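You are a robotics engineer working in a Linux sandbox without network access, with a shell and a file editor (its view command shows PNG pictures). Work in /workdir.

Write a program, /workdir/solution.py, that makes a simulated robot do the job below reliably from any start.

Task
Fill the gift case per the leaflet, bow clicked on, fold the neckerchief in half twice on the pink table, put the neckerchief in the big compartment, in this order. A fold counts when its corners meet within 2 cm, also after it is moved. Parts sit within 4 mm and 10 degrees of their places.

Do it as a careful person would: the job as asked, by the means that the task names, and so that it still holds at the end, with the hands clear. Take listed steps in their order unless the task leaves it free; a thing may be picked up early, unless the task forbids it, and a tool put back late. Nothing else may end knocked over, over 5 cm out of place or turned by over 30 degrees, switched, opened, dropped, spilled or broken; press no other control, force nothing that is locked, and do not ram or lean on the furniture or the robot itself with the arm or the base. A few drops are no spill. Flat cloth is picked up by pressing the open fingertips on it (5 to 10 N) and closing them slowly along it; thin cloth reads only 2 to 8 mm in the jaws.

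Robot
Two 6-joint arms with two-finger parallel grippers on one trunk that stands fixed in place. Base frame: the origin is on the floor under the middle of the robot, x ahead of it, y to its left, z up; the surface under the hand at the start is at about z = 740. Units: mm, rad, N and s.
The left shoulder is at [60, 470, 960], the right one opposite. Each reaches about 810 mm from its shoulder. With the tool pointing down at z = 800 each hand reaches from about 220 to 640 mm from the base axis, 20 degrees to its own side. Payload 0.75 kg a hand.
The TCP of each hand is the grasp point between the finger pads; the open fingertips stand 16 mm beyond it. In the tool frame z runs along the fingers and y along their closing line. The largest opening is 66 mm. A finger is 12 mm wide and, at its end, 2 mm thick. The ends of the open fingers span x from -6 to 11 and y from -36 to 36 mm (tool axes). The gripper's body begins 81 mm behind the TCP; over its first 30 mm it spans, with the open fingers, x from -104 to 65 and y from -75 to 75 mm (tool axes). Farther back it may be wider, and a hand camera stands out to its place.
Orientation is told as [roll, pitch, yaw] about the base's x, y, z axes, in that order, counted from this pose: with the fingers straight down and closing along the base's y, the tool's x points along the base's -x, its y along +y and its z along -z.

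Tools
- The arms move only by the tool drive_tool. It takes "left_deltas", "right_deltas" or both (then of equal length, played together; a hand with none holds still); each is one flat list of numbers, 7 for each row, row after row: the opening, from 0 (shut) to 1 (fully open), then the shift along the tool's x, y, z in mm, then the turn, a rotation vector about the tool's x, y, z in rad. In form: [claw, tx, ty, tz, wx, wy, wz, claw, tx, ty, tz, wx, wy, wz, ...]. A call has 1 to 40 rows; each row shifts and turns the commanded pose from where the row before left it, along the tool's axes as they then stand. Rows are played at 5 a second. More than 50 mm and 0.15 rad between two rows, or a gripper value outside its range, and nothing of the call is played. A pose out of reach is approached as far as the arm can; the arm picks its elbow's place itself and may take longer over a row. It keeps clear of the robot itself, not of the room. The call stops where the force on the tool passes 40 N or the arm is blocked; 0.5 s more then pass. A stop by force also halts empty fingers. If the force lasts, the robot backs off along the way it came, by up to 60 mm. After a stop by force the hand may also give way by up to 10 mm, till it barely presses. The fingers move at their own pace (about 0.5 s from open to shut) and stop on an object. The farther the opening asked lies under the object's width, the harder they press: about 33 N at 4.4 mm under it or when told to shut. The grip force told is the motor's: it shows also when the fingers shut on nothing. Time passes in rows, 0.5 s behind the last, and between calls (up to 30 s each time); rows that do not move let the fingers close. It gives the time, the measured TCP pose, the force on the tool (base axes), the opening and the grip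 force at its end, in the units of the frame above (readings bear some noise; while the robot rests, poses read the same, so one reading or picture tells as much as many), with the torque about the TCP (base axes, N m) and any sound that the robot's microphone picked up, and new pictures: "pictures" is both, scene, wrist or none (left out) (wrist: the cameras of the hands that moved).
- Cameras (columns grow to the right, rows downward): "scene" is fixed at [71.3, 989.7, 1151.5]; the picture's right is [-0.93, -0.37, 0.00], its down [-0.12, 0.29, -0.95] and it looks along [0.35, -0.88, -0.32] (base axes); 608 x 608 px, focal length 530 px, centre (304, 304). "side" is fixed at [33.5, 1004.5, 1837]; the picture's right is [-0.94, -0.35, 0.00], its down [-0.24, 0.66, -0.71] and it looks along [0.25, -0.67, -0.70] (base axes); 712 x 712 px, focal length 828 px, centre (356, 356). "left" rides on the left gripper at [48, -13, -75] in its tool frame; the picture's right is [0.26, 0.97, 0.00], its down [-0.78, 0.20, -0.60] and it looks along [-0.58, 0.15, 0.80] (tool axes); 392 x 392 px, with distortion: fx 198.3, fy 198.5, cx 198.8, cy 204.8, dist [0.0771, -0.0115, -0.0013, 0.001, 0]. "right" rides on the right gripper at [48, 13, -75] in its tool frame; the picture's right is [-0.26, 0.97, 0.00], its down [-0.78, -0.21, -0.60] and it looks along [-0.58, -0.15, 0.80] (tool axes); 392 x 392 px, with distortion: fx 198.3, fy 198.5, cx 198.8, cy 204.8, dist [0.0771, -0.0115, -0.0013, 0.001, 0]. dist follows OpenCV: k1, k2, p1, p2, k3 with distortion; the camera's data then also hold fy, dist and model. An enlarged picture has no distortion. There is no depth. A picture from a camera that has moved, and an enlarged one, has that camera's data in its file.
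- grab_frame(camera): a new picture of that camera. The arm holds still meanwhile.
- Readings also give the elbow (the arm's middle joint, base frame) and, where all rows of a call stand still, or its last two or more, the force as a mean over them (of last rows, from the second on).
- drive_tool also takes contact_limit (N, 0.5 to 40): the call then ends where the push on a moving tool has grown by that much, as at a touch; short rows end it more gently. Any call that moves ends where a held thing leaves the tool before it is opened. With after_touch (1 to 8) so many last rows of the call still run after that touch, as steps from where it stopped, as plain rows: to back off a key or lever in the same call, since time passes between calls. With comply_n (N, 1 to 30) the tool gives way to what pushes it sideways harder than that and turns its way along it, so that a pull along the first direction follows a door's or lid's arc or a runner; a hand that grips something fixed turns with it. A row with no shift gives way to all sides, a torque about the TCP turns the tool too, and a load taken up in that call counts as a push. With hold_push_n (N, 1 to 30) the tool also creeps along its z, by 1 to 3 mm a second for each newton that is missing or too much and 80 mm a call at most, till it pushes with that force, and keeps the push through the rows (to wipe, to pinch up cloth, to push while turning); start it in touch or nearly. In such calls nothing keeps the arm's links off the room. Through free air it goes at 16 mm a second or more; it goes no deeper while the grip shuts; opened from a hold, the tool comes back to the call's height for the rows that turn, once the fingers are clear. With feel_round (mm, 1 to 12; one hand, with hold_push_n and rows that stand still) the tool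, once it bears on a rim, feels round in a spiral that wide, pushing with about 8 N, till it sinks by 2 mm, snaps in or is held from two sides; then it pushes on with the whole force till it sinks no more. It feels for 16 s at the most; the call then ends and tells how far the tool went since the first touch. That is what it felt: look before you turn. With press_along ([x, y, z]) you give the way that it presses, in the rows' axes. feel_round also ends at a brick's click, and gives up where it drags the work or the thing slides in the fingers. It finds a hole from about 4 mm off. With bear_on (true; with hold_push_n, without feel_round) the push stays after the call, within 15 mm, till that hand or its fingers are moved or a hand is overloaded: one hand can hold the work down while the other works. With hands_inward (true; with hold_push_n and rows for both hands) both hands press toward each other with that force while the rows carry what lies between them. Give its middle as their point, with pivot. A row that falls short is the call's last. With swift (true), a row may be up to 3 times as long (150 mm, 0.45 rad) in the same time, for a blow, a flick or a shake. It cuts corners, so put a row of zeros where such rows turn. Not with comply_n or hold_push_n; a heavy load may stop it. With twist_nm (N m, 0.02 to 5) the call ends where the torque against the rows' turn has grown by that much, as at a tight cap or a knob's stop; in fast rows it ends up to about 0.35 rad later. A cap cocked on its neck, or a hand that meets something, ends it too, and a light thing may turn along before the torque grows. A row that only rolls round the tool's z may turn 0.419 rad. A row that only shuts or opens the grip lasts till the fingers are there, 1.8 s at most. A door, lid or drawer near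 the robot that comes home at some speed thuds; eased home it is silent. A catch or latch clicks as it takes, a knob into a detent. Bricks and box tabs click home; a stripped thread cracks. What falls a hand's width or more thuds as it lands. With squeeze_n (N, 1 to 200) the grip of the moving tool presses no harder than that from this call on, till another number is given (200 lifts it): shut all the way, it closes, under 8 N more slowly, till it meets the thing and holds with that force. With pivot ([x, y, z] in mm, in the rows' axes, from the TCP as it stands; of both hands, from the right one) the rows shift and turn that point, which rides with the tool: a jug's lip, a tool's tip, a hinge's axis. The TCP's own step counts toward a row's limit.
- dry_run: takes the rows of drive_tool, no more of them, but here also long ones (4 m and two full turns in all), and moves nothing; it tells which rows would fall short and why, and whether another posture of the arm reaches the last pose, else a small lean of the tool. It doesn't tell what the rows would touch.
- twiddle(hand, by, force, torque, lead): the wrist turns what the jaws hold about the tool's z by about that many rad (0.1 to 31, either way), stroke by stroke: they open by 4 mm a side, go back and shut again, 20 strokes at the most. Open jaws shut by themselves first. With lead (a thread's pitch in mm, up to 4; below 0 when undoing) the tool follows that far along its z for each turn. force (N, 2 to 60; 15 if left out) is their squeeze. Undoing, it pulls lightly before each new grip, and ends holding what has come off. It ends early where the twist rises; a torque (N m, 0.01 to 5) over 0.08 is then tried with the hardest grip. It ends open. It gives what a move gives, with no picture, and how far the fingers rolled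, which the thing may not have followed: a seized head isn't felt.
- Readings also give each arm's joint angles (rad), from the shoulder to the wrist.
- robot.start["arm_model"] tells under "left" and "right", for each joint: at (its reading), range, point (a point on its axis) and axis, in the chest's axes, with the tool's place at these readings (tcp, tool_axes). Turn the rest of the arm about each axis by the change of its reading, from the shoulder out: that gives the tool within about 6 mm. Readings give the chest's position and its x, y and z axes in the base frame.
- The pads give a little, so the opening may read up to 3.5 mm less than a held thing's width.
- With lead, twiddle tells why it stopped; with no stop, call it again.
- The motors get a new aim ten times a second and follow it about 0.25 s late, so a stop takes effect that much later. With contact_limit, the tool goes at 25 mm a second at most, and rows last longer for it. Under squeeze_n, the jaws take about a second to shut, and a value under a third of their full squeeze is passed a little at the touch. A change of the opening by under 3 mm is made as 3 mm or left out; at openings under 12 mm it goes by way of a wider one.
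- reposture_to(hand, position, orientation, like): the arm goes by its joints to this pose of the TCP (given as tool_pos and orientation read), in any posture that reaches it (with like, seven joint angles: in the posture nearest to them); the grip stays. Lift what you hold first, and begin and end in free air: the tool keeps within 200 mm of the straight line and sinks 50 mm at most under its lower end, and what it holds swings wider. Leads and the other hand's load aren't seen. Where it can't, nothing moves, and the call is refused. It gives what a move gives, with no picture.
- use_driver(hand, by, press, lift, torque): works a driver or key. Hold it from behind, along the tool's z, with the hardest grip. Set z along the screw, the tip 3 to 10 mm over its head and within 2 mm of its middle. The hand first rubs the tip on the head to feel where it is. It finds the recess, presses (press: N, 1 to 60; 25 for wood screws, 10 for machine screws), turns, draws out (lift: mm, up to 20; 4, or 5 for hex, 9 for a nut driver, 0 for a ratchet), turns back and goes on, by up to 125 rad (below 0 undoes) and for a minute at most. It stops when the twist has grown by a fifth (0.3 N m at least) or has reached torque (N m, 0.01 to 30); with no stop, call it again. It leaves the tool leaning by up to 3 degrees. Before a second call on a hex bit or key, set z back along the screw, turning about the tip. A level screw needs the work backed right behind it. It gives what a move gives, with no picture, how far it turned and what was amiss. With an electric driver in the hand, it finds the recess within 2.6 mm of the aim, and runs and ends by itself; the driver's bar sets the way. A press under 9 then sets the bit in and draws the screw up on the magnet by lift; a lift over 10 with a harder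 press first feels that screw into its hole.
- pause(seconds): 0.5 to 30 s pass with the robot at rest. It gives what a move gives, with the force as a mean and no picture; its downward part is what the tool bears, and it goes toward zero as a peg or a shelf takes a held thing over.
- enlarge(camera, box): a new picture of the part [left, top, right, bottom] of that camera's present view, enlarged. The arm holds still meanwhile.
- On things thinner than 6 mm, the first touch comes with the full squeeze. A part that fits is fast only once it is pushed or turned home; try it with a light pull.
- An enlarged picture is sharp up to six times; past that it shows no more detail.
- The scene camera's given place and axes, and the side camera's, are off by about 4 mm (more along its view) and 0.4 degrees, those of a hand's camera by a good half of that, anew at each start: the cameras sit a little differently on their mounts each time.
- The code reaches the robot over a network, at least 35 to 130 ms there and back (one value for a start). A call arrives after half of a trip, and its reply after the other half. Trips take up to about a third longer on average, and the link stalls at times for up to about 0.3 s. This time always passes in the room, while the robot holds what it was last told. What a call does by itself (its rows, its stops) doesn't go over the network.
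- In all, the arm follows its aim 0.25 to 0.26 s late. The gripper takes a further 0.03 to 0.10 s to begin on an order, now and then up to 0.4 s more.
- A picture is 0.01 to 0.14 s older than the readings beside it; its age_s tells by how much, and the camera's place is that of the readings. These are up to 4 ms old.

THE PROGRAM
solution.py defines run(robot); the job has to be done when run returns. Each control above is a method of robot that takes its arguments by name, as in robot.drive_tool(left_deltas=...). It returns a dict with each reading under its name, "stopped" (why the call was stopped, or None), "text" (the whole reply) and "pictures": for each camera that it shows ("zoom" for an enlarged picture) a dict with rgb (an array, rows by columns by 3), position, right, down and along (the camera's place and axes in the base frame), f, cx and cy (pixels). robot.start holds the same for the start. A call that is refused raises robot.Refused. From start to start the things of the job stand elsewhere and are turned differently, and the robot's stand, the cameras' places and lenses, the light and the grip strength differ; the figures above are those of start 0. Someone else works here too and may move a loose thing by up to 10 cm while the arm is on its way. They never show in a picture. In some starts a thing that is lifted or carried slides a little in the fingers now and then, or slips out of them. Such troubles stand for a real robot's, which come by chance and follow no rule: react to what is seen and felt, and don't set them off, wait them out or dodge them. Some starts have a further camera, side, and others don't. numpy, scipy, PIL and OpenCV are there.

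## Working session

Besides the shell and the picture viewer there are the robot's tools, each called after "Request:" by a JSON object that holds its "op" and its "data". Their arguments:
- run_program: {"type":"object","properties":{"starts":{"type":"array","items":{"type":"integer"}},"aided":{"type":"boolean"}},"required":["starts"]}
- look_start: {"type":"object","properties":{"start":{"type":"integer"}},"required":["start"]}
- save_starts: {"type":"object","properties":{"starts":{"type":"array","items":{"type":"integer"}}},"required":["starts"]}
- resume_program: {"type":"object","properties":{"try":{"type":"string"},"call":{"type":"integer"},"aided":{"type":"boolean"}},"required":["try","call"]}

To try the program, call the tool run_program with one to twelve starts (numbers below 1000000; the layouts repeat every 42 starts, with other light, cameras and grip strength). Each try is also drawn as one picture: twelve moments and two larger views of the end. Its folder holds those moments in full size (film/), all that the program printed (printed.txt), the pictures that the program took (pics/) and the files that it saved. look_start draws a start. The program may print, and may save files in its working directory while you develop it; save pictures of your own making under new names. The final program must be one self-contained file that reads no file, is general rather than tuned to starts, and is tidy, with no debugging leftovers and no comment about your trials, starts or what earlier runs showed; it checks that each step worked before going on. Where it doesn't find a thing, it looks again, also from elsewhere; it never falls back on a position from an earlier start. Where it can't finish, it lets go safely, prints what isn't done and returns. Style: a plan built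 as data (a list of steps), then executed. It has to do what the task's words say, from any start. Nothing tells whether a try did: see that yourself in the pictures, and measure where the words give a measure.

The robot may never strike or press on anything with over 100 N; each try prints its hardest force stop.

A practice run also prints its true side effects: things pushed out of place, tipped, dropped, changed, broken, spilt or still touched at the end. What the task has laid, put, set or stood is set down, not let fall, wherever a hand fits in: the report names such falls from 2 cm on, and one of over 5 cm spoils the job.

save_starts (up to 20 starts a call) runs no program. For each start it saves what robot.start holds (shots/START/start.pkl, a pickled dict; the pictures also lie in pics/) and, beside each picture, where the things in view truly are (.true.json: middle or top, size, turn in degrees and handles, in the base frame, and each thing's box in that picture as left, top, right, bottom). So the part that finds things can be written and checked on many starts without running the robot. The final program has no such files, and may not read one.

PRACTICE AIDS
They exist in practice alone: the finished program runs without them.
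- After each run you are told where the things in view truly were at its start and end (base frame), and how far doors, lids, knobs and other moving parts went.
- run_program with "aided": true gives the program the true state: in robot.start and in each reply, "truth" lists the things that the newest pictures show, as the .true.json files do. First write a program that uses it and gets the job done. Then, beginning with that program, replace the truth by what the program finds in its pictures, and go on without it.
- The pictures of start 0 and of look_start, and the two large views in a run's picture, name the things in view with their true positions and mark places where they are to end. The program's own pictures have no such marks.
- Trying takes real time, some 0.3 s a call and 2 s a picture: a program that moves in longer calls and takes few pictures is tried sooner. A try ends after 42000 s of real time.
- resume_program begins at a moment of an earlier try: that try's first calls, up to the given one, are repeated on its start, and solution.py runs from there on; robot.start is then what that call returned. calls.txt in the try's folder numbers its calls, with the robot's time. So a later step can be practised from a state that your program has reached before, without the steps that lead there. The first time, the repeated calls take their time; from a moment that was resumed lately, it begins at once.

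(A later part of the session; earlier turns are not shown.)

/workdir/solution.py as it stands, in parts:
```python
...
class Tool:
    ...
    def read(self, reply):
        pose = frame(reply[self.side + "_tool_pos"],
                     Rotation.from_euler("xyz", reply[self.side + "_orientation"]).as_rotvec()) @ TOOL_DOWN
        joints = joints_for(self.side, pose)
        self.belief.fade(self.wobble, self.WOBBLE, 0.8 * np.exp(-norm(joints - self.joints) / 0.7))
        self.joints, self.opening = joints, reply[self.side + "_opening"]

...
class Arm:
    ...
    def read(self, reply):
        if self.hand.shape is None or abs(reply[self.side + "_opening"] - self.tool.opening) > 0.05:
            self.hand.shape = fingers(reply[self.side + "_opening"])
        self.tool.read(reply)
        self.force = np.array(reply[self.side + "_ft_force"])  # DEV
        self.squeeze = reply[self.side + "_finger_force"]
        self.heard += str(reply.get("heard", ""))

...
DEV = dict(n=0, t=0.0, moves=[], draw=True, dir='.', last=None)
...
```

```bash
cd /workdir && cp -r src tmp/src_100 && cat src/s8_parts.py src/s9_assembly.py
```

```text
# ---------------------------------------------------------------------------------------------
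# The parts and how they are found
# ---------------------------------------------------------------------------------------------

QUARTER = np.pi / 2


def spins(count, span=2 * np.pi):
    return np.arange(count) * span / count


class Kind:
    """A sort of part.  It is held across its y axis, with the fingertips at one of the grips (x, z)."""

    def __init__(self, name, shape, colour, symmetry, width, grips, squeeze, rocking=0.002):
        self.name, self.shape, self.colour, self.symmetry = name, shape, colour, symmetry
        self.width, self.grips, self.squeeze = width, grips, squeeze
        self.slip = np.array([1, 0.05 + 5 * rocking, 1, rocking, 0.025 + rocking, rocking])
        self.standing = frame((0, 0, -shape.low[2])), spins(36 // symmetry, 2 * np.pi / symmetry)


LONG = Kind("long divider", LONG_DIVIDER, "ply", 2, 5, [(22, 2)], 30)
SHORT = Kind("short divider", SHORT_DIVIDER, "ply", 2, 4, [(0, 2)], 30)
GREETING = Kind("greeting card", CARD, "card", 2, 2, [(0, 3)], 30)
SOAP = Kind("soap box", Shape([(centred(38, 38, 78), "green")]), "green", 4, 38, [(0, 15)], 12)
INCENSE = Kind("incense box", Shape([(centred(38, 38, 78), "blue")]), "blue", 4, 38, [(0, 15)], 12)
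ROSE = Kind("rose water bottle", bottle("rose", "gold"), "rose", 24, 24.8, [(0, 25)], 25)
AMBER = Kind("amber oil bottle", bottle("amber", "black"), "amber", 24, 24.8, [(0, 25)], 25)
RIBBON = Kind("red bow", BOW, "red", 8, 38, [(0, -5)], 25, rocking=0.04)


# Fingertip places (ahead of the case, aside from it, height) and turns of the hand.
LOOKOUTS = ((-50, 40, 930, -0.2), (-120, -10, 865, -1.5), (40, 210, 980, -1.6), (50, 420, 990, -1.5),
            (-130, 250, 920, -1.0), (-60, 260, 980, 0.4))


def look_round(world, arm):
    """Views of this arm's half of the table; the case and the fingers in them calibrate the arm."""
    sign, case, views = np.sign(SHOULDERS[arm.side][1]), world.case.pose(), []
    make_way(world, arm)
    arm.grip = FULL_OPENING
    for x, y, z, yaw in LOOKOUTS:
        travel(world, arm, within_reach(arm, hand_at((case[0, 3] + x, case[1, 3] + sign * y, z), sign * yaw)))
        view = world.picture(arm.side)
        world.track(world.case, [view], np.zeros(6))
        world.fit([view], arm.hand)
        views.append(view.keep())
    return views


def find_case(world):
    views = [world.first_views[name] for name in world.fixed_cameras + list(world.arms)]
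    world.case = world.add("gift case", CASE)
    facing_leaflet = [(np.eye(4), np.radians(np.arange(-80, 81, 10)))]
    for _ in range(2):
        candidates = TableMap(views).find(CASE, ["cream", "wood"], facing_leaflet, 2)
        if world.identify(world.case, views[:-2], candidates * 3, on_table(20, 0.12)):
            return
        for arm in world.arms.values():
            park(world, arm)
        views = [world.picture(name) for name in world.fixed_cameras + list(world.arms)]
    raise Trouble("the gift case is not to be seen")


def free_slots(world, part):
    """The rack slots that the part can stand in, as (rack, pose in it)."""
    row = (-54, -18, 18, 54)
    shape, offsets = {LONG: (LONG_RACK, [0]), SHORT: (SHORT_RACK, row), GREETING: (SHORT_RACK, row)}.get(part.kind, (0, ()))
    taken = [other.pose() for other in world.parts if other is not part and other in world.things]
    slots = [(rack, frame((0, y, FLOOR - part.shape.low[2]))) for rack in world.racks if rack.shape is shape for y in offsets]
    return [(rack, pose) for rack, pose in slots if all(norm((rack.pose() @ pose - other)[:3, 3]) > 15 for other in taken)]


def colour_share(world, views, part, pose):
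    """How much of the part's colour shows where it would be seen at that pose."""
    seen = []
    for view in views:
        outline = Outline(view, part.shape, pose, world.scene(part) + view.arms, 60)
        if len(outline):
            inside = outline.pixels - 1.8 * outline.normals
            seen += list(view.chance(inside[None], part.kind.colour, "table")[0])
    return np.sum(seen) / (len(seen) + 10)


def find_part(world, part, table):
    """Searches the racks and the whole table top."""
    kind = part.kind
    taken = [other.pose()[:3, 3] for other in world.parts if other is not part and other in world.things]
    racked = [rack.pose() @ pose for rack, pose in free_slots(world, part)]
    racked = [(colour_share(world, table.views, part, pose) - 0.2, pose) for pose in racked]
    if racked and world.identify(part, table.views, [max(racked, key=lambda entry: entry[0])], on_table(1, 0.01)):
        return True
    loose = [(score, pose) for score, pose in table.find(kind.shape, [kind.colour], [kind.standing])
             if all(norm(pose[:2, 3] - place[:2]) > 20 for place in taken)]
    if kind.symmetry in (4, 8):
        loose += [(score, pose @ yawed(np.pi / kind.symmetry)) for score, pose in loose[:1]]
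    return world.identify(part, table.views, loose, on_table(5, 1.2 / kind.symmetry if kind.symmetry > 2 else 0.08))


def survey(world):
    world.racks, world.parts, world.things = [], [], []
    find_case(world)
    views = [world.first_views[name] for name in world.fixed_cameras]
    for side in ("right", "left"):
        views += look_round(world, world.arms[side])
    views[:len(world.fixed_cameras)] = [world.picture(name) for name in world.fixed_cameras]
    take_stock(world, views)


def search_for_parts(world):
    """Looks round again for the parts that have gone missing."""
    for side in ("left", "right"):
        missing = [part for part in world.parts if part not in world.things]
        if missing:
            views = look_round(world, world.arms[side]) + [world.picture(name) for name in world.fixed_cameras]
            table = TableMap(views, world.scene()[2:])
            for part in missing:
                find_part(world, part, table)


def take_stock(world, views):
    table = TableMap(views, world.scene()[2:])
    for name, shape, colour, yaws, spread in (("leaflet", LEAFLET, "paper", np.radians(np.arange(-40, 41, 4)), 15),
                                              ("long rack", LONG_RACK, "rack", spins(18, np.pi), 6),
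                                              ("short rack", SHORT_RACK, "rack", spins(18, np.pi), 6),
                                              ("neckerchief", CLOTH, "purple", spins(15, QUARTER), 8)):
        node = world.add(name, shape)
        if shape is CLOTH:
            world.cloth, node.layers = node, 1
        candidates = table.find(LEAFLET_FOOT if shape is LEAFLET else shape, [colour], [(np.eye(4), yaws)])
        if not world.identify(node, views, candidates, on_table(spread, 0.08)):
            note("MISSING", name)  # DEV
            continue
        if colour == "rack":
            world.racks.append(node)
        table = TableMap(views, world.scene()[2:])
        node.loosen(on_table(0.5, 0.003))
    for kind in (SOAP, INCENSE, ROSE, AMBER, RIBBON, SHORT, SHORT, SHORT, GREETING, LONG):
        part = world.add(kind.name, kind.shape)
        part.kind, part.place = kind, None
        world.parts.append(part)
        find_part(world, part, table)
    compare(world)  # DEV


# ---------------------------------------------------------------------------------------------
# Filling the case
# ---------------------------------------------------------------------------------------------

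class Place:
    """Where a part belongs in the case, or rests in another holder.

    The way in leads through the given offsets from there, with the hand stirring by so many mm
    along x and y.
    """

    def __init__(self, middle, yaw, way, stir=(0, 0), clicks=False, holder=None):
        self.local, self.way = frame(middle, (0, 0, yaw)), np.array(way, float)
        self.stir, self.clicks, self.holder, self.height = stir, clicks, holder, way[0][2] + 5

    def pose(self, world, offset=(0, 0, 0)):
        return (self.holder or world.case).pose() @ frame(offset) @ self.local

    def offsets(self):
        pace = 0.5 if any(self.stir) else 4.0
        steps = np.vstack([np.linspace(a, b, int((a - b)[2] / pace) + 2)[1:] for a, b in zip(self.way, self.way[1:])])
        angles = np.arange(len(steps) - 2)
        steps[:-2, :2] += np.c_[np.cos(angles), np.sin(angles)] * self.stir
        return steps


def strain(arm, pose, lift):
    """How awkward a pose is for the arm; infinite if it, or the pose so much higher, is out of reach."""
    lean = np.arccos(np.clip(-pose[2, 2], -1, 1))
    if lean > 1.25:
        return np.inf
    leeway = arm.leeway(pose)
    if leeway < 0.04 or not arm.reaches(raised(pose, lift)):
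        return np.inf
    return lean + 0.05 / leeway + abs(arm.tool.readings_at(pose)) @ (0, 0, 0, 0.1, 0, 0.08)


def best_turn(room, kind, pose, grasp, opening, lift):
    """Of the tool poses that the part's symmetry allows for a grasp: (cost, pose) of the best."""
    options = [pose @ yawed(angle) @ grasp for angle in spins(kind.symmetry)]
    best = np.inf, None
    for cost, option in sorted(((strain(room.arm, o, lift), o) for o in options), key=lambda entry: entry[0]):
        if cost >= best[0]:
            break
        gap = min(room.gap(apply(option, finger_points(opening)), 15), room.arm_gap(option) - 6)
        if gap > 1 and cost + 2 / gap < best[0]:
            best = cost + 2 / gap, option
    return best


def plan_grasp(world, part, start, goal, lift):
    """The best (cost, arm, tool pose) to take a part at start so that it can be set down at goal."""
    kind, best = part.kind, (np.inf, None, None)
    for arm in world.arms.values():
        room = Room(world, arm, [part], parked=True)
        for (x, z), tilt in itertools.product(kind.grips, np.radians(sorted(range(-150, 151, 5), key=abs))):
            grasp = frame((x, 0, z), (0, tilt, 0)) @ TOOL_DOWN @ frame(-FINGERTIP)
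            leans = [np.arccos(np.clip(-(pose @ grasp)[2, 2], -1, 1)) for pose in (start, goal) if pose[2, 2] > 0.9]
            if sum(leans) < best[0]:
                setting = best_turn(room, kind, goal, grasp, kind.width + 8, lift)[0]
                if setting < best[0]:
                    taking, pose = best_turn(room, kind, start, grasp, kind.width + 18, 25)
                    if setting + taking < best[0]:
                        best = setting + taking, arm, pose
    return best


def around(node, margin):
    low, high = node.shape.low - margin, node.shape.high + margin
    return apply(node.pose(), block(*zip(low, high)))


def sight_landmarks(world, arm, views):
    """Brings the case, and with it the arm's calibration, up to date."""
    world.track(world.case, views, on_table(0.8, 0.006))
    for node in world.racks + [part for part in world.parts if part.place and part.kind in (LONG, SHORT)]:
        world.fit(views, node, 0.55)
    if not arm.held:
        world.fit([view for view in views if view.camera.name == arm.side], arm.hand, 0.55)


def check_loose_parts(world, views):
    """Finds those parts again that have been moved."""
    gone = [part for part in world.parts if part in world.things and not part.parent
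            and world.fit(views, part, np.inf) < UNSEEN - 0.05]
    if gone:
        note("GONE", [part.name for part in gone])  # DEV
        world.things = [node for node in world.things if node not in gone]
        table = TableMap(views, world.scene()[2:])
        for part in gone:
            find_part(world, part, table)


def take(world, part, goal, lift):
    """Picks the part up so that it can be set down at the goal; gives the arm that holds it."""
    kind = part.kind
    cost, arm, pose = plan_grasp(world, part, part.pose(), goal, lift)
    if arm is None:
        raise Trouble("no way to grasp it")
    note("take", part.name, arm.side, cost, np.degrees(joints_for(arm.side, pose)), np.degrees(np.arccos(-pose[2, 2])))  # DEV
    grasp = inv(part.pose()) @ pose
    make_way(world, arm)
    arm.grip = kind.width + 18
    above = apply(part.pose(), part.shape.points)[:, 2].max() + 14 - apply(pose, FINGERTIP)[2]
    travel(world, arm, within_reach(arm, raised(pose, TABLE_Z + 135 - pose[2, 3])))
    views = world.pictures(arm)
    sight_landmarks(world, arm, views)
    check_loose_parts(world, views)
    if part not in world.things or norm((part.pose() @ grasp - pose)[:3, 3]) > 8:
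        raise Trouble("it has been moved")
    travel(world, arm, within_reach(arm, raised(pose, above)))
    views = world.pictures(arm, around(part, 25))
    sight_landmarks(world, arm, views)
    if not world.track(part, views, on_table(2, 0.05)):
        world.things.remove(part)
        raise Trouble("it is not where it was")
    compare(world, [part.name])  # DEV
    if norm(turn_of(inv(pose) @ part.pose() @ grasp)) > 0.2 or norm((part.pose() @ grasp - pose)[:3, 3]) > 10:
        raise Trouble("it has been moved")
    pose = part.pose() @ grasp
    arm.settle(raised(pose, above - 9), 1.6)
    arm.settle(pose, 1.5, height=1.5)
    arm.set_grip(0, squeeze_n=kind.squeeze)
    note("gripped", arm.tool.opening)  # DEV
    if abs(arm.tool.opening - kind.width + 1) > 4.5 or arm.tool.opening < 0.3:
        raise Trouble("the fingers missed it")
    held = inv(grasp)
    held[[0, 2], 3] = (inv(arm.pose()) @ part.pose())[[0, 2], 3]
    part.put(arm.tool, held, kind.slip + (0.5, 0.25, 0.5, 0.013, 0.015, 0.013))
    part.place = None
    arm.held = part
    arm.move(raised(arm.pose(), 20))
    return arm


def sight_held(world, arm, place):
    """Measures the held part and its place together."""
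    part = arm.held
    views = world.pictures(arm, np.r_[around(part, 5), apply(place.pose(world), centred(70, 70, 30))])
    sight_landmarks(world, arm, views)
    if arm.tool.opening < 0.3 or not world.track(part, views, part.kind.slip):
        raise Trouble("it is not in the hand")
    note("held", world.belief.mean[part.slots] * [1, 1, 1, 57, 57, 57])  # DEV
    compare(world, [part.name])  # DEV


def misfit(world, part, place):
    """How far the part is off its place: (shift in the place's axes, angle)."""
    pose = inv(place.pose(world)) @ part.pose()
    turns = spins(120 if part.kind.symmetry > 8 else part.kind.symmetry)
    return pose[:3, 3], min(norm(turn_of(yawed(angle) @ pose)) for angle in turns)


def insert(world, arm, place):
    """One try at leading the held part into its place; tells whether it is in."""
    part, kind = arm.held, arm.held.kind
    pose = best_turn(Room(world, arm), kind, place.pose(world), inv(part.local()), kind.width + 8, place.height)[1]
    if pose is None:
        raise Trouble("its place is out of reach")
    spin = inv(place.pose(world)) @ pose @ part.local()

    def tool_at(*offset):
        return place.pose(world, offset) @ spin @ inv(part.local())

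    def height():
        return misfit(world, part, place)[0][2]

    travel(world, arm, within_reach(arm, tool_at(0, 0, place.height + 6)))
    sight_held(world, arm, place)
    arm.settle(tool_at(*place.way[0]), point=part.local()[:3, 3])
    arm.heard = ""
    arm.follow([arm.tool.readings_at(tool_at(*offset)) for offset in place.offsets()])
    note("entered", (arm.pose() - tool_at(*place.way[-1]))[:3, 3], arm.force)  # DEV
    entered = height() < place.way[-1, 2] + 4.5
    if entered:
        sight_held(world, arm, place)
        shift, angle = misfit(world, part, place)
        note("misfit", shift, np.degrees(angle))  # DEV
        if any(place.stir):
            entered = norm(shift[:2]) < 3 and shift[2] < place.way[-1, 2] + 5 and angle * part.shape.radius < 4
        else:
            arm.settle(tool_at(0, 0, 3), 1.0, part.local()[:3, 3])
    if entered:
        arm.move(tool_at(0, 0, -1.5), step=4)
        note("down", (arm.pose() - tool_at(0, 0, 0))[:3, 3], arm.force, arm.heard)  # DEV
        entered = height() < 4
    if place.clicks:
        for force in (10, 16, 22, 28, 34):
            if entered and not arm.heard:
                arm.push(-force * UP)
                note("push", force, height(), arm.force, arm.heard)  # DEV
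        entered = bool(arm.heard)
        arm.move(raised(arm.pose(), 0.5))
    if not entered:
        note("RETRY", part.name)  # DEV
        arm.move(within_reach(arm, raised(arm.pose(), place.height - height())), step=5)
    return entered


def withdraw(arm, opening, height):
    """Opens the fingers and draws them straight up, till their tips are at that height."""
    arm.set_grip(min(opening, FULL_OPENING))
    arm.move(within_reach(arm, raised(arm.pose(), max(0, height - apply(arm.pose(), FINGER_POINTS)[:, 2].min()))))


def seat(world, arm, place):
    """Sets the held part into the place, lets go and measures where it has ended."""
    part, spread = arm.held, (1.5, 1.5, 1.5, 0.02, 0.02, 0.02)
    if not any(insert(world, arm, place) for _ in range(5)):
        raise Trouble("it does not go in")
    part.put(None, part.pose(), spread)
    arm.held = None
    withdraw(arm, part.kind.width + 9, around(part, 0)[:, 2].max() + 15)
    views = world.pictures(arm, around(part, 30))
    sight_landmarks(world, arm, views)
    if not place.holder:
        part.put(world.case, inv(world.case.pose()) @ part.pose(), np.zeros(6))
    seen = world.track(part, views, spread)
    shift, angle = misfit(world, part, place)
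    note("SEATED", part.name[:5], seen, shift, np.degrees(angle), "true", true_misfit(part, place))  # DEV
    if not seen:
        world.things.remove(part)
    elif not place.holder and norm(shift) < 3.3 and angle < 0.13:
        part.place = place


def resting_places(world, arm):
    """Free rack slots and spots on the table where the held part could be set down."""
    part, room = arm.held, Room(world, arm, parked=True)
    for rack, pose in free_slots(world, part):
        yield Place(pose[:3, 3], 0, [(0, 0, 16), (0, 0, 5)], (1.5, 1.5), holder=rack)
    ground = world.add("table", None)
    circle = turned([(r, TABLE_Z + 14) for r in np.arange(0, part.shape.high[0] + 60, 15)])
    spots = block(np.arange(290, 560, 20), world.case.pose()[1, 3] + np.arange(-300, 460, 20), [0])
    for spot in sorted(spots, key=lambda spot: abs(norm((spot - SHOULDERS[arm.side])[:2]) - 430)):
        if room.gap(circle + spot) > 10:
            for yaw in spins(8, np.pi):
                yield Place(spot + (TABLE_Z - part.shape.low[2]) * UP, yaw, [(0, 0, 16), (0, 0, 9)], holder=ground)


def let_go(world):
    """Sets down what the hands hold, and takes them clear."""
    put_cloth_down(world)
    for arm in world.arms.values():
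        part = arm.held
        if part and arm.tool.opening < max(0.3, part.kind.width - 6):
            world.things.remove(part)
            part = arm.held = None
        if part:
            room = Room(world, arm)
            for place in resting_places(world, arm):
                if best_turn(room, part.kind, place.pose(world), inv(part.local()), part.kind.width + 8, 30)[0] < 3:
                    seat(world, arm, place)
                    break
        elif arm.tip()[2] < TABLE_Z + 105:
            withdraw(arm, arm.tool.opening + 10, TABLE_Z + 110)
        if not arm.in_step and not arm.held:
            arm.resync()


def fit_part(world, kind, place):
    """Fetches a part of that kind and sets it into the place."""
    holder = next((arm for arm in world.arms.values() if arm.held), None)
    parts = [part for part in world.parts if part.kind is kind and not part.place]
    if not any(part in world.things for part in parts):
        search_for_parts(world)
    parts = [part for part in parts if part in world.things]
    if not parts:
        raise Trouble("it is not to be seen")
    part = holder.held if holder else min(parts, key=lambda part: norm(misfit(world, part, place)[0]))
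    seat(world, holder or take(world, part, place.pose(world), place.height), place)
    if not part.place:
        raise Trouble("it does not sit right")


def draw_case_near(world):
    """Where the clip is at the very end of the arm's reach, pulls the case up to 3 cm nearer."""
    card, case = next(part for part in world.parts if part.kind is GREETING), world.case.pose()
    arm = min(world.arms.values(), key=lambda a: norm(card.pose()[:3, 3] - SHOULDERS[a.side]))
    excess = norm((apply(case, (PIN_X, CLIP_Y, 0)) - arm.tool.mount.pose()[:3, 3])[:2]) - 655
    handle = np.array([-112, 103.5 * np.sign(SHOULDERS[arm.side][1]), 0])
    room, hull = Room(world, arm, [world.case], parked=True), surface_points(CASE, 15) + (0, 0, 10)
    pulls = [unit(handle) * length for length in (30, 24, 18, 12) if length < excess]
    pulls = [pull for pull in pulls if room.gap(apply(case, hull + pull)) > 7]
    grasp = hand_at(handle + (0, 0, 22), 0)
    if not pulls or not arm.reaches(case @ grasp) or room.gap(apply(case @ grasp, finger_points(24))) < 4:
        return
    make_way(world, arm)
    arm.grip = 24
    travel(world, arm, raised(case @ grasp, 30))
    arm.settle(raised(case @ grasp, 20), 2.0)
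    arm.move(case @ grasp)
    arm.set_grip(0, squeeze_n=30)
    arm.move(case @ frame(pulls[0]) @ inv(case) @ arm.pose(), step=4)
    world.case.anchor = world.case.anchor @ frame(pulls[0])
    arm.set_grip(18)
    arm.move(raised(arm.pose(), 60))
    world.track(world.case, world.pictures(arm, around(world.case, 20)), on_table(4, 0.03))
    note("PULLED", inv(case) @ world.case.pose()[:, 3])  # DEV
```

```bash
cd /workdir && ls runs/100_start0 | grep -v -e jpg -e pkl; grep -n -B3 -A3 "else:  # DEV" src/*.py | head -30; cat > tools/f.sh <<'E'
# final build
cat src/s*.py | grep -v '# DEV$' > solution.py; python3 -c "exec(open('solution.py').read())"; python3 -m pyflakes solution.py 2>/dev/null; grep -n -E "note\(|DEV|checkpoint" solution.py; wc solution.py
E
sh tools/f.sh
```

```text
calls.txt
film
film.png
out.txt
pics
printed.txt
solution.py
src/s4_vision.py-250-        else:
src/s4_vision.py-251-            change = search(outlines, flows, dice)
src/s4_vision.py-252-        belief.mean = prior + gain @ change
src/s4_vision.py:253:    else:  # DEV
src/s4_vision.py-254-        [trace(o.view, node, o, s) for o, s in zip(outlines, shares)]  # DEV
src/s4_vision.py-255-    belief.mean, belief.cov = (belief.mean, belief.cov - certainty) if share >= need else (prior, belief.cov)
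src/s4_vision.py-256-    for view in views:
  2056  12117 100378 solution.py
```

Request:
{"op": "run_program", "data": {"starts": [44,55,63,72,59,66]}}

```text
start 44: the program ran to its end; ended at 780 s after 536 calls; force stops 0; side effects: none; picture: runs/101_start44/film.png
truly, at the start (base frame, mm): long divider middle [415.0, 202.0, 765.0], turned 0.0 degrees; short divider middle [285.0, 333.0, 765.0], turned -90.0 degrees; short divider middle [285.0, 297.0, 765.0], turned -90.0 degrees; short divider middle [285.0, 261.0, 765.0], turned -90.0 degrees; greeting card middle [285.0, 369.0, 767.0], turned 0.0 degrees; soap box middle [607.0, 222.0, 779.0], turned -27.0 degrees; rose water bottle middle [262.0, 216.0, 785.0], turned -51.0 degrees; amber oil bottle middle [616.0, 100.0, 785.0], turned -101.0 degrees; incense box middle [536.0, 399.0, 779.0], turned -3.0 degrees; red bow middle [424.0, 315.0, 752.0], turned 129.0 degrees; neckerchief middle [470.0, -294.0, 740.0], its own corners [[274.0, -155.0, 740.0], [331.0, -490.0, 740.0], [666.0, -433.0, 740.0], [609.0, -98.0, 740.0]], 100% lying open; pink table top [580.0, -70.0, 740.0], turned -90.0 degrees; big compartment top [447.0, 45.0, 746.0], turned -90.0 degrees; gift case middle [415.0, 45.0, 765.0], turned -90.0 degrees
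truly, at the end (base frame, mm): long divider middle [316.0, 68.0, 765.0], turned -90.0 degrees; short divider middle [287.0, 117.0, 765.0], turned -90.0 degrees; short divider middle [287.0, 67.0, 765.0], turned -90.0 degrees; short divider middle [285.0, 18.0, 765.0], turned 90.0 degrees; greeting card middle [532.0, 6.0, 799.0], turned 90.0 degrees; soap box middle [287.0, 144.0, 785.0], turned -91.0 degrees; rose water bottle middle [286.0, 92.0, 791.0], turned -70.0 degrees; amber oil bottle middle [288.0, 41.0, 791.0], turned -132.0 degrees; incense box middle [286.0, -7.0, 785.0], turned -91.0 degrees; red bow middle [533.0, 65.0, 788.0], turned 89.0 degrees; neckerchief middle [415.0, 66.0, 750.0], its own corners [[348.0, -3.0, 746.0], [358.0, -11.0, 751.0], [351.0, -6.0, 751.0], [359.0, -6.0, 746.0]], 21% lying open; big compartment top [426.0, 66.0, 746.0], turned -90.0 degrees
bow: it has been moved
bow: it has been moved
All done.

start 55: the program ran to its end; ended at 774 s after 550 calls; force stops 0; side effects: none; picture: runs/101_start55/film.png
truly, at the start (base frame, mm): long divider middle [415.0, 402.0, 765.0], turned 0.0 degrees; short divider middle [285.0, 533.0, 765.0], turned -90.0 degrees; short divider middle [285.0, 497.0, 765.0], turned -90.0 degrees; short divider middle [285.0, 461.0, 765.0], turned -90.0 degrees; greeting card middle [285.0, 569.0, 767.0], turned 0.0 degrees; soap box middle [598.0, 546.0, 779.0], turned -62.0 degrees; rose water bottle middle [697.0, 503.0, 785.0], turned 34.0 degrees; amber oil bottle middle [260.0, 632.0, 785.0], turned 33.0 degrees; incense box middle [504.0, 476.0, 779.0], turned -95.0 degrees; red bow middle [374.0, 537.0, 752.0], turned -26.0 degrees; neckerchief middle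 [421.0, -114.0, 740.0], its own corners [[224.0, 24.0, 740.0], [283.0, -311.0, 740.0], [618.0, -252.0, 740.0], [559.0, 83.0, 740.0]], 100% lying open; pink table top [580.0, 130.0, 740.0], turned -90.0 degrees; big compartment top [447.0, 245.0, 746.0], turned -90.0 degrees; gift case middle [415.0, 245.0, 765.0], turned -90.0 degrees
truly, at the end (base frame, mm): long divider middle [336.0, 246.0, 765.0], turned -90.0 degrees; short divider middle [307.0, 297.0, 765.0], turned -90.0 degrees; short divider middle [306.0, 246.0, 765.0], turned -90.0 degrees; short divider middle [306.0, 197.0, 765.0], turned -90.0 degrees; greeting card middle [553.0, 184.0, 799.0], turned -90.0 degrees; soap box middle [307.0, 322.0, 785.0], turned -91.0 degrees; rose water bottle middle [307.0, 272.0, 791.0], turned 108.0 degrees; amber oil bottle middle [308.0, 219.0, 791.0], turned -74.0 degrees; incense box middle [307.0, 170.0, 785.0], turned 179.0 degrees; red bow middle [553.0, 245.0, 788.0], turned -135.0 degrees; neckerchief middle [438.0, 244.0, 750.0], its own corners [[384.0, 174.0, 747.0], [384.0, 177.0, 749.0], [373.0, 171.0, 750.0], [378.0, 178.0, 746.0]], 20% lying open; big compartment top [446.0, 245.0, 746.0], turned -90.0 degrees; card clip middle [370.0, -910.0, 765.0], turned -90.0 degrees; price card middle [275.0, -950.0, 778.0], turned -90.0 degrees; gift case middle [414.0, 245.0, 765.0], turned -90.0 degrees; sign foot middle [490.0, -930.0, 757.0], turned -90.0 degrees
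bow: it is not where it was
All done.

start 63: the program ran to its end; ended at 627 s after 486 calls; force stops 5, the hardest at 45 N; side effects: none; picture: runs/101_start63/film.png
truly, at the start (base frame, mm): long divider middle [330.0, 277.0, 759.0], turned 5.0 degrees; short divider middle [285.0, 383.0, 765.0], turned -90.0 degrees; short divider middle [285.0, 347.0, 765.0], turned -90.0 degrees; short divider middle [285.0, 311.0, 765.0], turned -90.0 degrees; greeting card middle [285.0, 419.0, 767.0], turned 0.0 degrees; soap box middle [527.0, 305.0, 779.0], turned -95.0 degrees; rose water bottle middle [595.0, 329.0, 785.0], turned 92.0 degrees; amber oil bottle middle [574.0, 458.0, 785.0], turned -176.0 degrees; incense box middle [556.0, 392.0, 779.0], turned 60.0 degrees; red bow middle [470.0, 395.0, 752.0], turned -157.0 degrees; neckerchief middle [376.0, -246.0, 740.0], its own corners [[205.0, -77.0, 740.0], [207.0, -417.0, 740.0], [547.0, -415.0, 740.0], [545.0, -75.0, 740.0]], 100% lying open; pink table top [580.0, -20.0, 740.0], turned -90.0 degrees; big compartment top [447.0, 95.0, 746.0], turned -90.0 degrees; gift case middle [415.0, 95.0, 765.0], turned -90.0 degrees
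truly, at the end (base frame, mm): long divider middle [336.0, 95.0, 765.0], turned -90.0 degrees; short divider middle [307.0, 144.0, 765.0], turned -90.0 degrees; short divider middle [307.0, 95.0, 765.0], turned -90.0 degrees; short divider middle [306.0, 45.0, 765.0], turned -90.0 degrees; greeting card middle [554.0, 35.0, 799.0], turned 90.0 degrees; soap box middle [307.0, 170.0, 785.0], turned 180.0 degrees; rose water bottle middle [308.0, 119.0, 791.0], turned 31.0 degrees; amber oil bottle middle [306.0, 70.0, 791.0], turned 124.0 degrees; incense box middle [306.0, 18.0, 785.0], turned 0.0 degrees; red bow middle [553.0, 96.0, 788.0], turned -180.0 degrees; neckerchief middle [415.0, -257.0, 741.0], its own corners [[444.0, -90.0, 758.0], [511.0, -406.0, 740.0], [512.0, -412.0, 740.0], [453.0, -78.0, 740.0]], 48% lying open; big compartment top [446.0, 95.0, 746.0], turned -90.0 degrees
first fold: the neckerchief has slipped out
first fold: the arm was stopped
first fold: the arm was stopped
first fold: the arm was stopped
first fold: the arm was stopped
first fold: the arm was stopped
Not done: first fold, swing the neckerchief round, second fold, neckerchief into the big compartment, neckerchief clear of the walls

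start 72: the program ran to its end; ended at 324 s after 187 calls; force stops 0; side effects: none; picture: runs/101_start72/film.png
truly, at the start (base frame, mm): long divider middle [463.0, 245.0, 746.0], turned 1.0 degrees; short divider middle [285.0, 333.0, 765.0], turned -90.0 degrees; short divider middle [285.0, 297.0, 765.0], turned -90.0 degrees; short divider middle [285.0, 261.0, 765.0], turned -90.0 degrees; greeting card middle [285.0, 369.0, 767.0], turned 0.0 degrees; soap box middle [351.0, 388.0, 779.0], turned 21.0 degrees; rose water bottle middle [481.0, 294.0, 785.0], turned 11.0 degrees; amber oil bottle middle [444.0, 470.0, 785.0], turned 1.0 degrees; incense box middle [598.0, 331.0, 779.0], turned 117.0 degrees; red bow middle [584.0, 429.0, 752.0], turned -32.0 degrees; neckerchief middle [434.0, -299.0, 740.0], its own corners [[213.0, -204.0, 740.0], [339.0, -520.0, 740.0], [655.0, -394.0, 740.0], [529.0, -78.0, 740.0]], 100% lying open; pink table top [580.0, -70.0, 740.0], turned -90.0 degrees; big compartment top [447.0, 45.0, 746.0], turned -90.0 degrees; gift case middle [415.0, 45.0, 765.0], turned -90.0 degrees
truly, at the end (base frame, mm): long divider middle [463.0, 245.0, 746.0], turned 1.0 degrees; short divider middle [285.0, 333.0, 765.0], turned -90.0 degrees; short divider middle [285.0, 297.0, 765.0], turned -90.0 degrees; short divider middle [285.0, 261.0, 765.0], turned -90.0 degrees; greeting card middle [285.0, 369.0, 767.0], turned 0.0 degrees; soap box middle [351.0, 388.0, 779.0], turned 21.0 degrees; rose water bottle middle [481.0, 294.0, 785.0], turned 11.0 degrees; amber oil bottle middle [444.0, 470.0, 785.0], turned 1.0 degrees; incense box middle [598.0, 331.0, 779.0], turned 117.0 degrees;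 red bow middle [584.0, 429.0, 752.0], turned -32.0 degrees; neckerchief middle [434.0, -299.0, 740.0], its own corners [[213.0, -204.0, 740.0], [339.0, -520.0, 740.0], [655.0, -394.0, 740.0], [529.0, -78.0, 740.0]], 100% lying open; pink table top [580.0, -70.0, 740.0], turned -90.0 degrees; big compartment top [428.0, 64.0, 746.0], turned -90.0 degrees
long divider: it is not where it was
long divider: it is not where it was
long divider: it is not where it was
long divider: it is not where it was
long divider: it is not where it was
long divider: it is not where it was
Not done: long divider, short divider, short divider, short divider, incense box, soap box, amber oil bottle, rose water bottle, greeting card, bow, first fold, swing the neckerchief round, second fold, neckerchief into the big compartment, neckerchief clear of the walls

start 59: the program ran to its end; ended at 865 s after 587 calls; force stops 0; side effects: none; picture: runs/101_start59/film.png
truly, at the start (base frame, mm): long divider middle [415.0, 202.0, 765.0], turned 0.0 degrees; short divider middle [285.0, 333.0, 765.0], turned -90.0 degrees; short divider middle [285.0, 297.0, 765.0], turned -90.0 degrees; short divider middle [285.0, 261.0, 765.0], turned -90.0 degrees; greeting card middle [285.0, 369.0, 767.0], turned 0.0 degrees; soap box middle [437.0, 489.0, 779.0], turned 96.0 degrees; rose water bottle middle [450.0, 307.0, 785.0], turned -84.0 degrees; amber oil bottle middle [458.0, 409.0, 785.0], turned 64.0 degrees; incense box middle [650.0, 324.0, 779.0], turned 66.0 degrees; red bow middle [556.0, 283.0, 752.0], turned -3.0 degrees; neckerchief middle [465.0, -291.0, 740.0], its own corners [[280.0, -138.0, 740.0], [313.0, -476.0, 740.0], [651.0, -443.0, 740.0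], [618.0, -106.0, 743.0]], 100% lying open; pink table top [580.0, -70.0, 740.0], turned -90.0 degrees; big compartment top [447.0, 45.0, 746.0], turned -90.0 degrees; gift case middle [415.0, 45.0, 765.0], turned -90.0 degrees; gift case leaflet middle [695.0, -72.0, 873.0], turned -89.0 degrees
truly, at the end (base frame, mm): long divider middle [316.0, 69.0, 765.0], turned -90.0 degrees; short divider middle [287.0, 119.0, 765.0], turned -90.0 degrees; short divider middle [287.0, 69.0, 765.0], turned -90.0 degrees; short divider middle [286.0, 19.0, 765.0], turned -90.0 degrees; greeting card middle [532.0, 8.0, 799.0], turned 90.0 degrees; soap box middle [287.0, 144.0, 785.0], turned -1.0 degrees; rose water bottle middle [287.0, 93.0, 791.0], turned -146.0 degrees; amber oil bottle middle [286.0, 45.0, 791.0], turned -10.0 degrees; incense box middle [287.0, -5.0, 785.0], turned -1.0 degrees; red bow middle [533.0, 67.0, 788.0], turned -45.0 degrees; neckerchief middle [418.0, 62.0, 751.0], its own corners [[366.0, -10.0, 750.0], [371.0, -11.0, 747.0], [361.0, -14.0, 754.0], [358.0, -9.0, 746.0]], 20% lying open; big compartment top [426.0, 68.0, 746.0], turned -90.0 degrees
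greeting card: it does not sit right
All done.

start 66: the program ran to its end; ended at 861 s after 601 calls; force stops 0; side effects: none; picture: runs/101_start66/film.png
truly, at the start (base frame, mm): long divider middle [415.0, 202.0, 765.0], turned 0.0 degrees; short divider middle [285.0, 333.0, 765.0], turned -90.0 degrees; short divider middle [285.0, 297.0, 765.0], turned -90.0 degrees; short divider middle [285.0, 261.0, 765.0], turned -90.0 degrees; greeting card middle [285.0, 369.0, 767.0], turned 0.0 degrees; soap box middle [395.0, 351.0, 779.0], turned 15.0 degrees; rose water bottle middle [413.0, 474.0, 785.0], turned -83.0 degrees; amber oil bottle middle [534.0, 253.0, 785.0], turned -98.0 degrees; incense box middle [346.0, 426.0, 779.0], turned 64.0 degrees; red bow middle [621.0, 177.0, 752.0], turned -45.0 degrees; neckerchief middle [447.0, -300.0, 740.0], its own corners [[230.0, -196.0, 740.0], [343.0, -517.0, 740.0], [664.0, -404.0, 740.0], [551.0, -83.0, 740.0]], 100% lying open; pink table top [580.0, -70.0, 740.0], turned -90.0 degrees; big compartment top [447.0, 45.0, 746.0], turned -90.0 degrees; gift case middle [415.0, 45.0, 765.0], turned -90.0 degrees
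truly, at the end (base frame, mm): long divider middle [316.0, 65.0, 765.0], turned -89.0 degrees; short divider middle [287.0, 115.0, 765.0], turned -89.0 degrees; short divider middle [287.0, 65.0, 765.0], turned -89.0 degrees; short divider middle [287.0, 15.0, 765.0], turned -90.0 degrees; greeting card middle [534.0, 8.0, 799.0], turned 91.0 degrees; soap box middle [287.0, 140.0, 785.0], turned -89.0 degrees; rose water bottle middle [286.0, 90.0, 791.0], turned -154.0 degrees; amber oil bottle middle [287.0, 39.0, 791.0], turned -138.0 degrees; incense box middle [288.0, -10.0, 785.0], turned 0.0 degrees; red bow middle [534.0, 67.0, 788.0], turned -44.0 degrees; neckerchief middle [420.0, 65.0, 749.0], its own corners [[364.0, -7.0, 749.0], [351.0, -4.0, 746.0], [354.0, -1.0, 749.0], [357.0, -3.0, 746.0]], 19% lying open; pink table top [580.0, -70.0, 740.0], turned -90.0 degrees; big compartment top [427.0, 66.0, 746.0], turned -89.0 degrees
greeting card: it does not sit right
greeting card: it does not sit right
All done.
```

```bash
cd /workdir && ls && ls src tools tmp | head -150 && wc -l src/* && ls runs | tail -12
```

```text
exp
pics
runs
shots
solution.py
src
start0
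tmp
tools
src:
dev.py
s1_geometry.py
s2_shapes.py
s3_belief.py
s4_vision.py
s5_arm.py
s6_world.py
s7_routes.py
s8_parts.py
s9_assembly.py
sa_sight.py
sb_cloth.py
sc_folding.py
sz_plan.py

tmp:
a.png
a.py
a.txt
b.png
b.py
b.txt
bow.py
bow2.py
c.py
c1.py
c2.py
c3.py
cc.py
cloth.py
col.pkl
common.py
dry.py
e.py
e1.py
e2.py
exp.py
f.py
f2.py
fing.pkl
fit.py
fold.py
geo.pkl
gi.py
hang.py
k.py
kp.py
l.py
m.png
m1.py
m2.png
main1.py
main10.py
main11.py
main12.py
main13.py
main14.py
main15.py
main16.py
main17.py
main2.py
main3.py
main4.py
main5.py
main6.py
main7.py
main8.py
main9.py
map.py
mem.py
mid.py
o0
o1
o2
o6
p.py
pc.py
r0
r6
reg.pkl
rep.py
sa_old.py
sc_layback.py
src_066
src_087
src_100
t.py
t2.py
tamp.py
tl.py
tr.py
two.py
v
var
x1.py
x2.py
x3.py

tools:
at.py
b.sh
bund.py
cl.sh
col.py
core0.py
crop.py
csim.py
ed.py
f.sh
fing.py
fric.py
g.sh
geo.py
lib.py
mont.py
o.sh
off.py
rect.py
reg.py
stat.py
tab.py
tcase.py
tsurv.py
w.sh
   220 src/dev.py
   125 src/s1_geometry.py
   154 src/s2_shapes.py
   125 src/s3_belief.py
   324 src/s4_vision.py
   147 src/s5_arm.py
   124 src/s6_world.py
    92 src/s7_routes.py
   145 src/s8_parts.py
   301 src/s9_assembly.py
   107 src/sa_sight.py
   187 src/sb_cloth.py
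   217 src/sc_folding.py
    55 src/sz_plan.py
  2323 total
100_start0
100_start1
100_start11
100_start16
100_start27
100_start29
101_start44
101_start55
101_start59
101_start63
101_start66
101_start72
```

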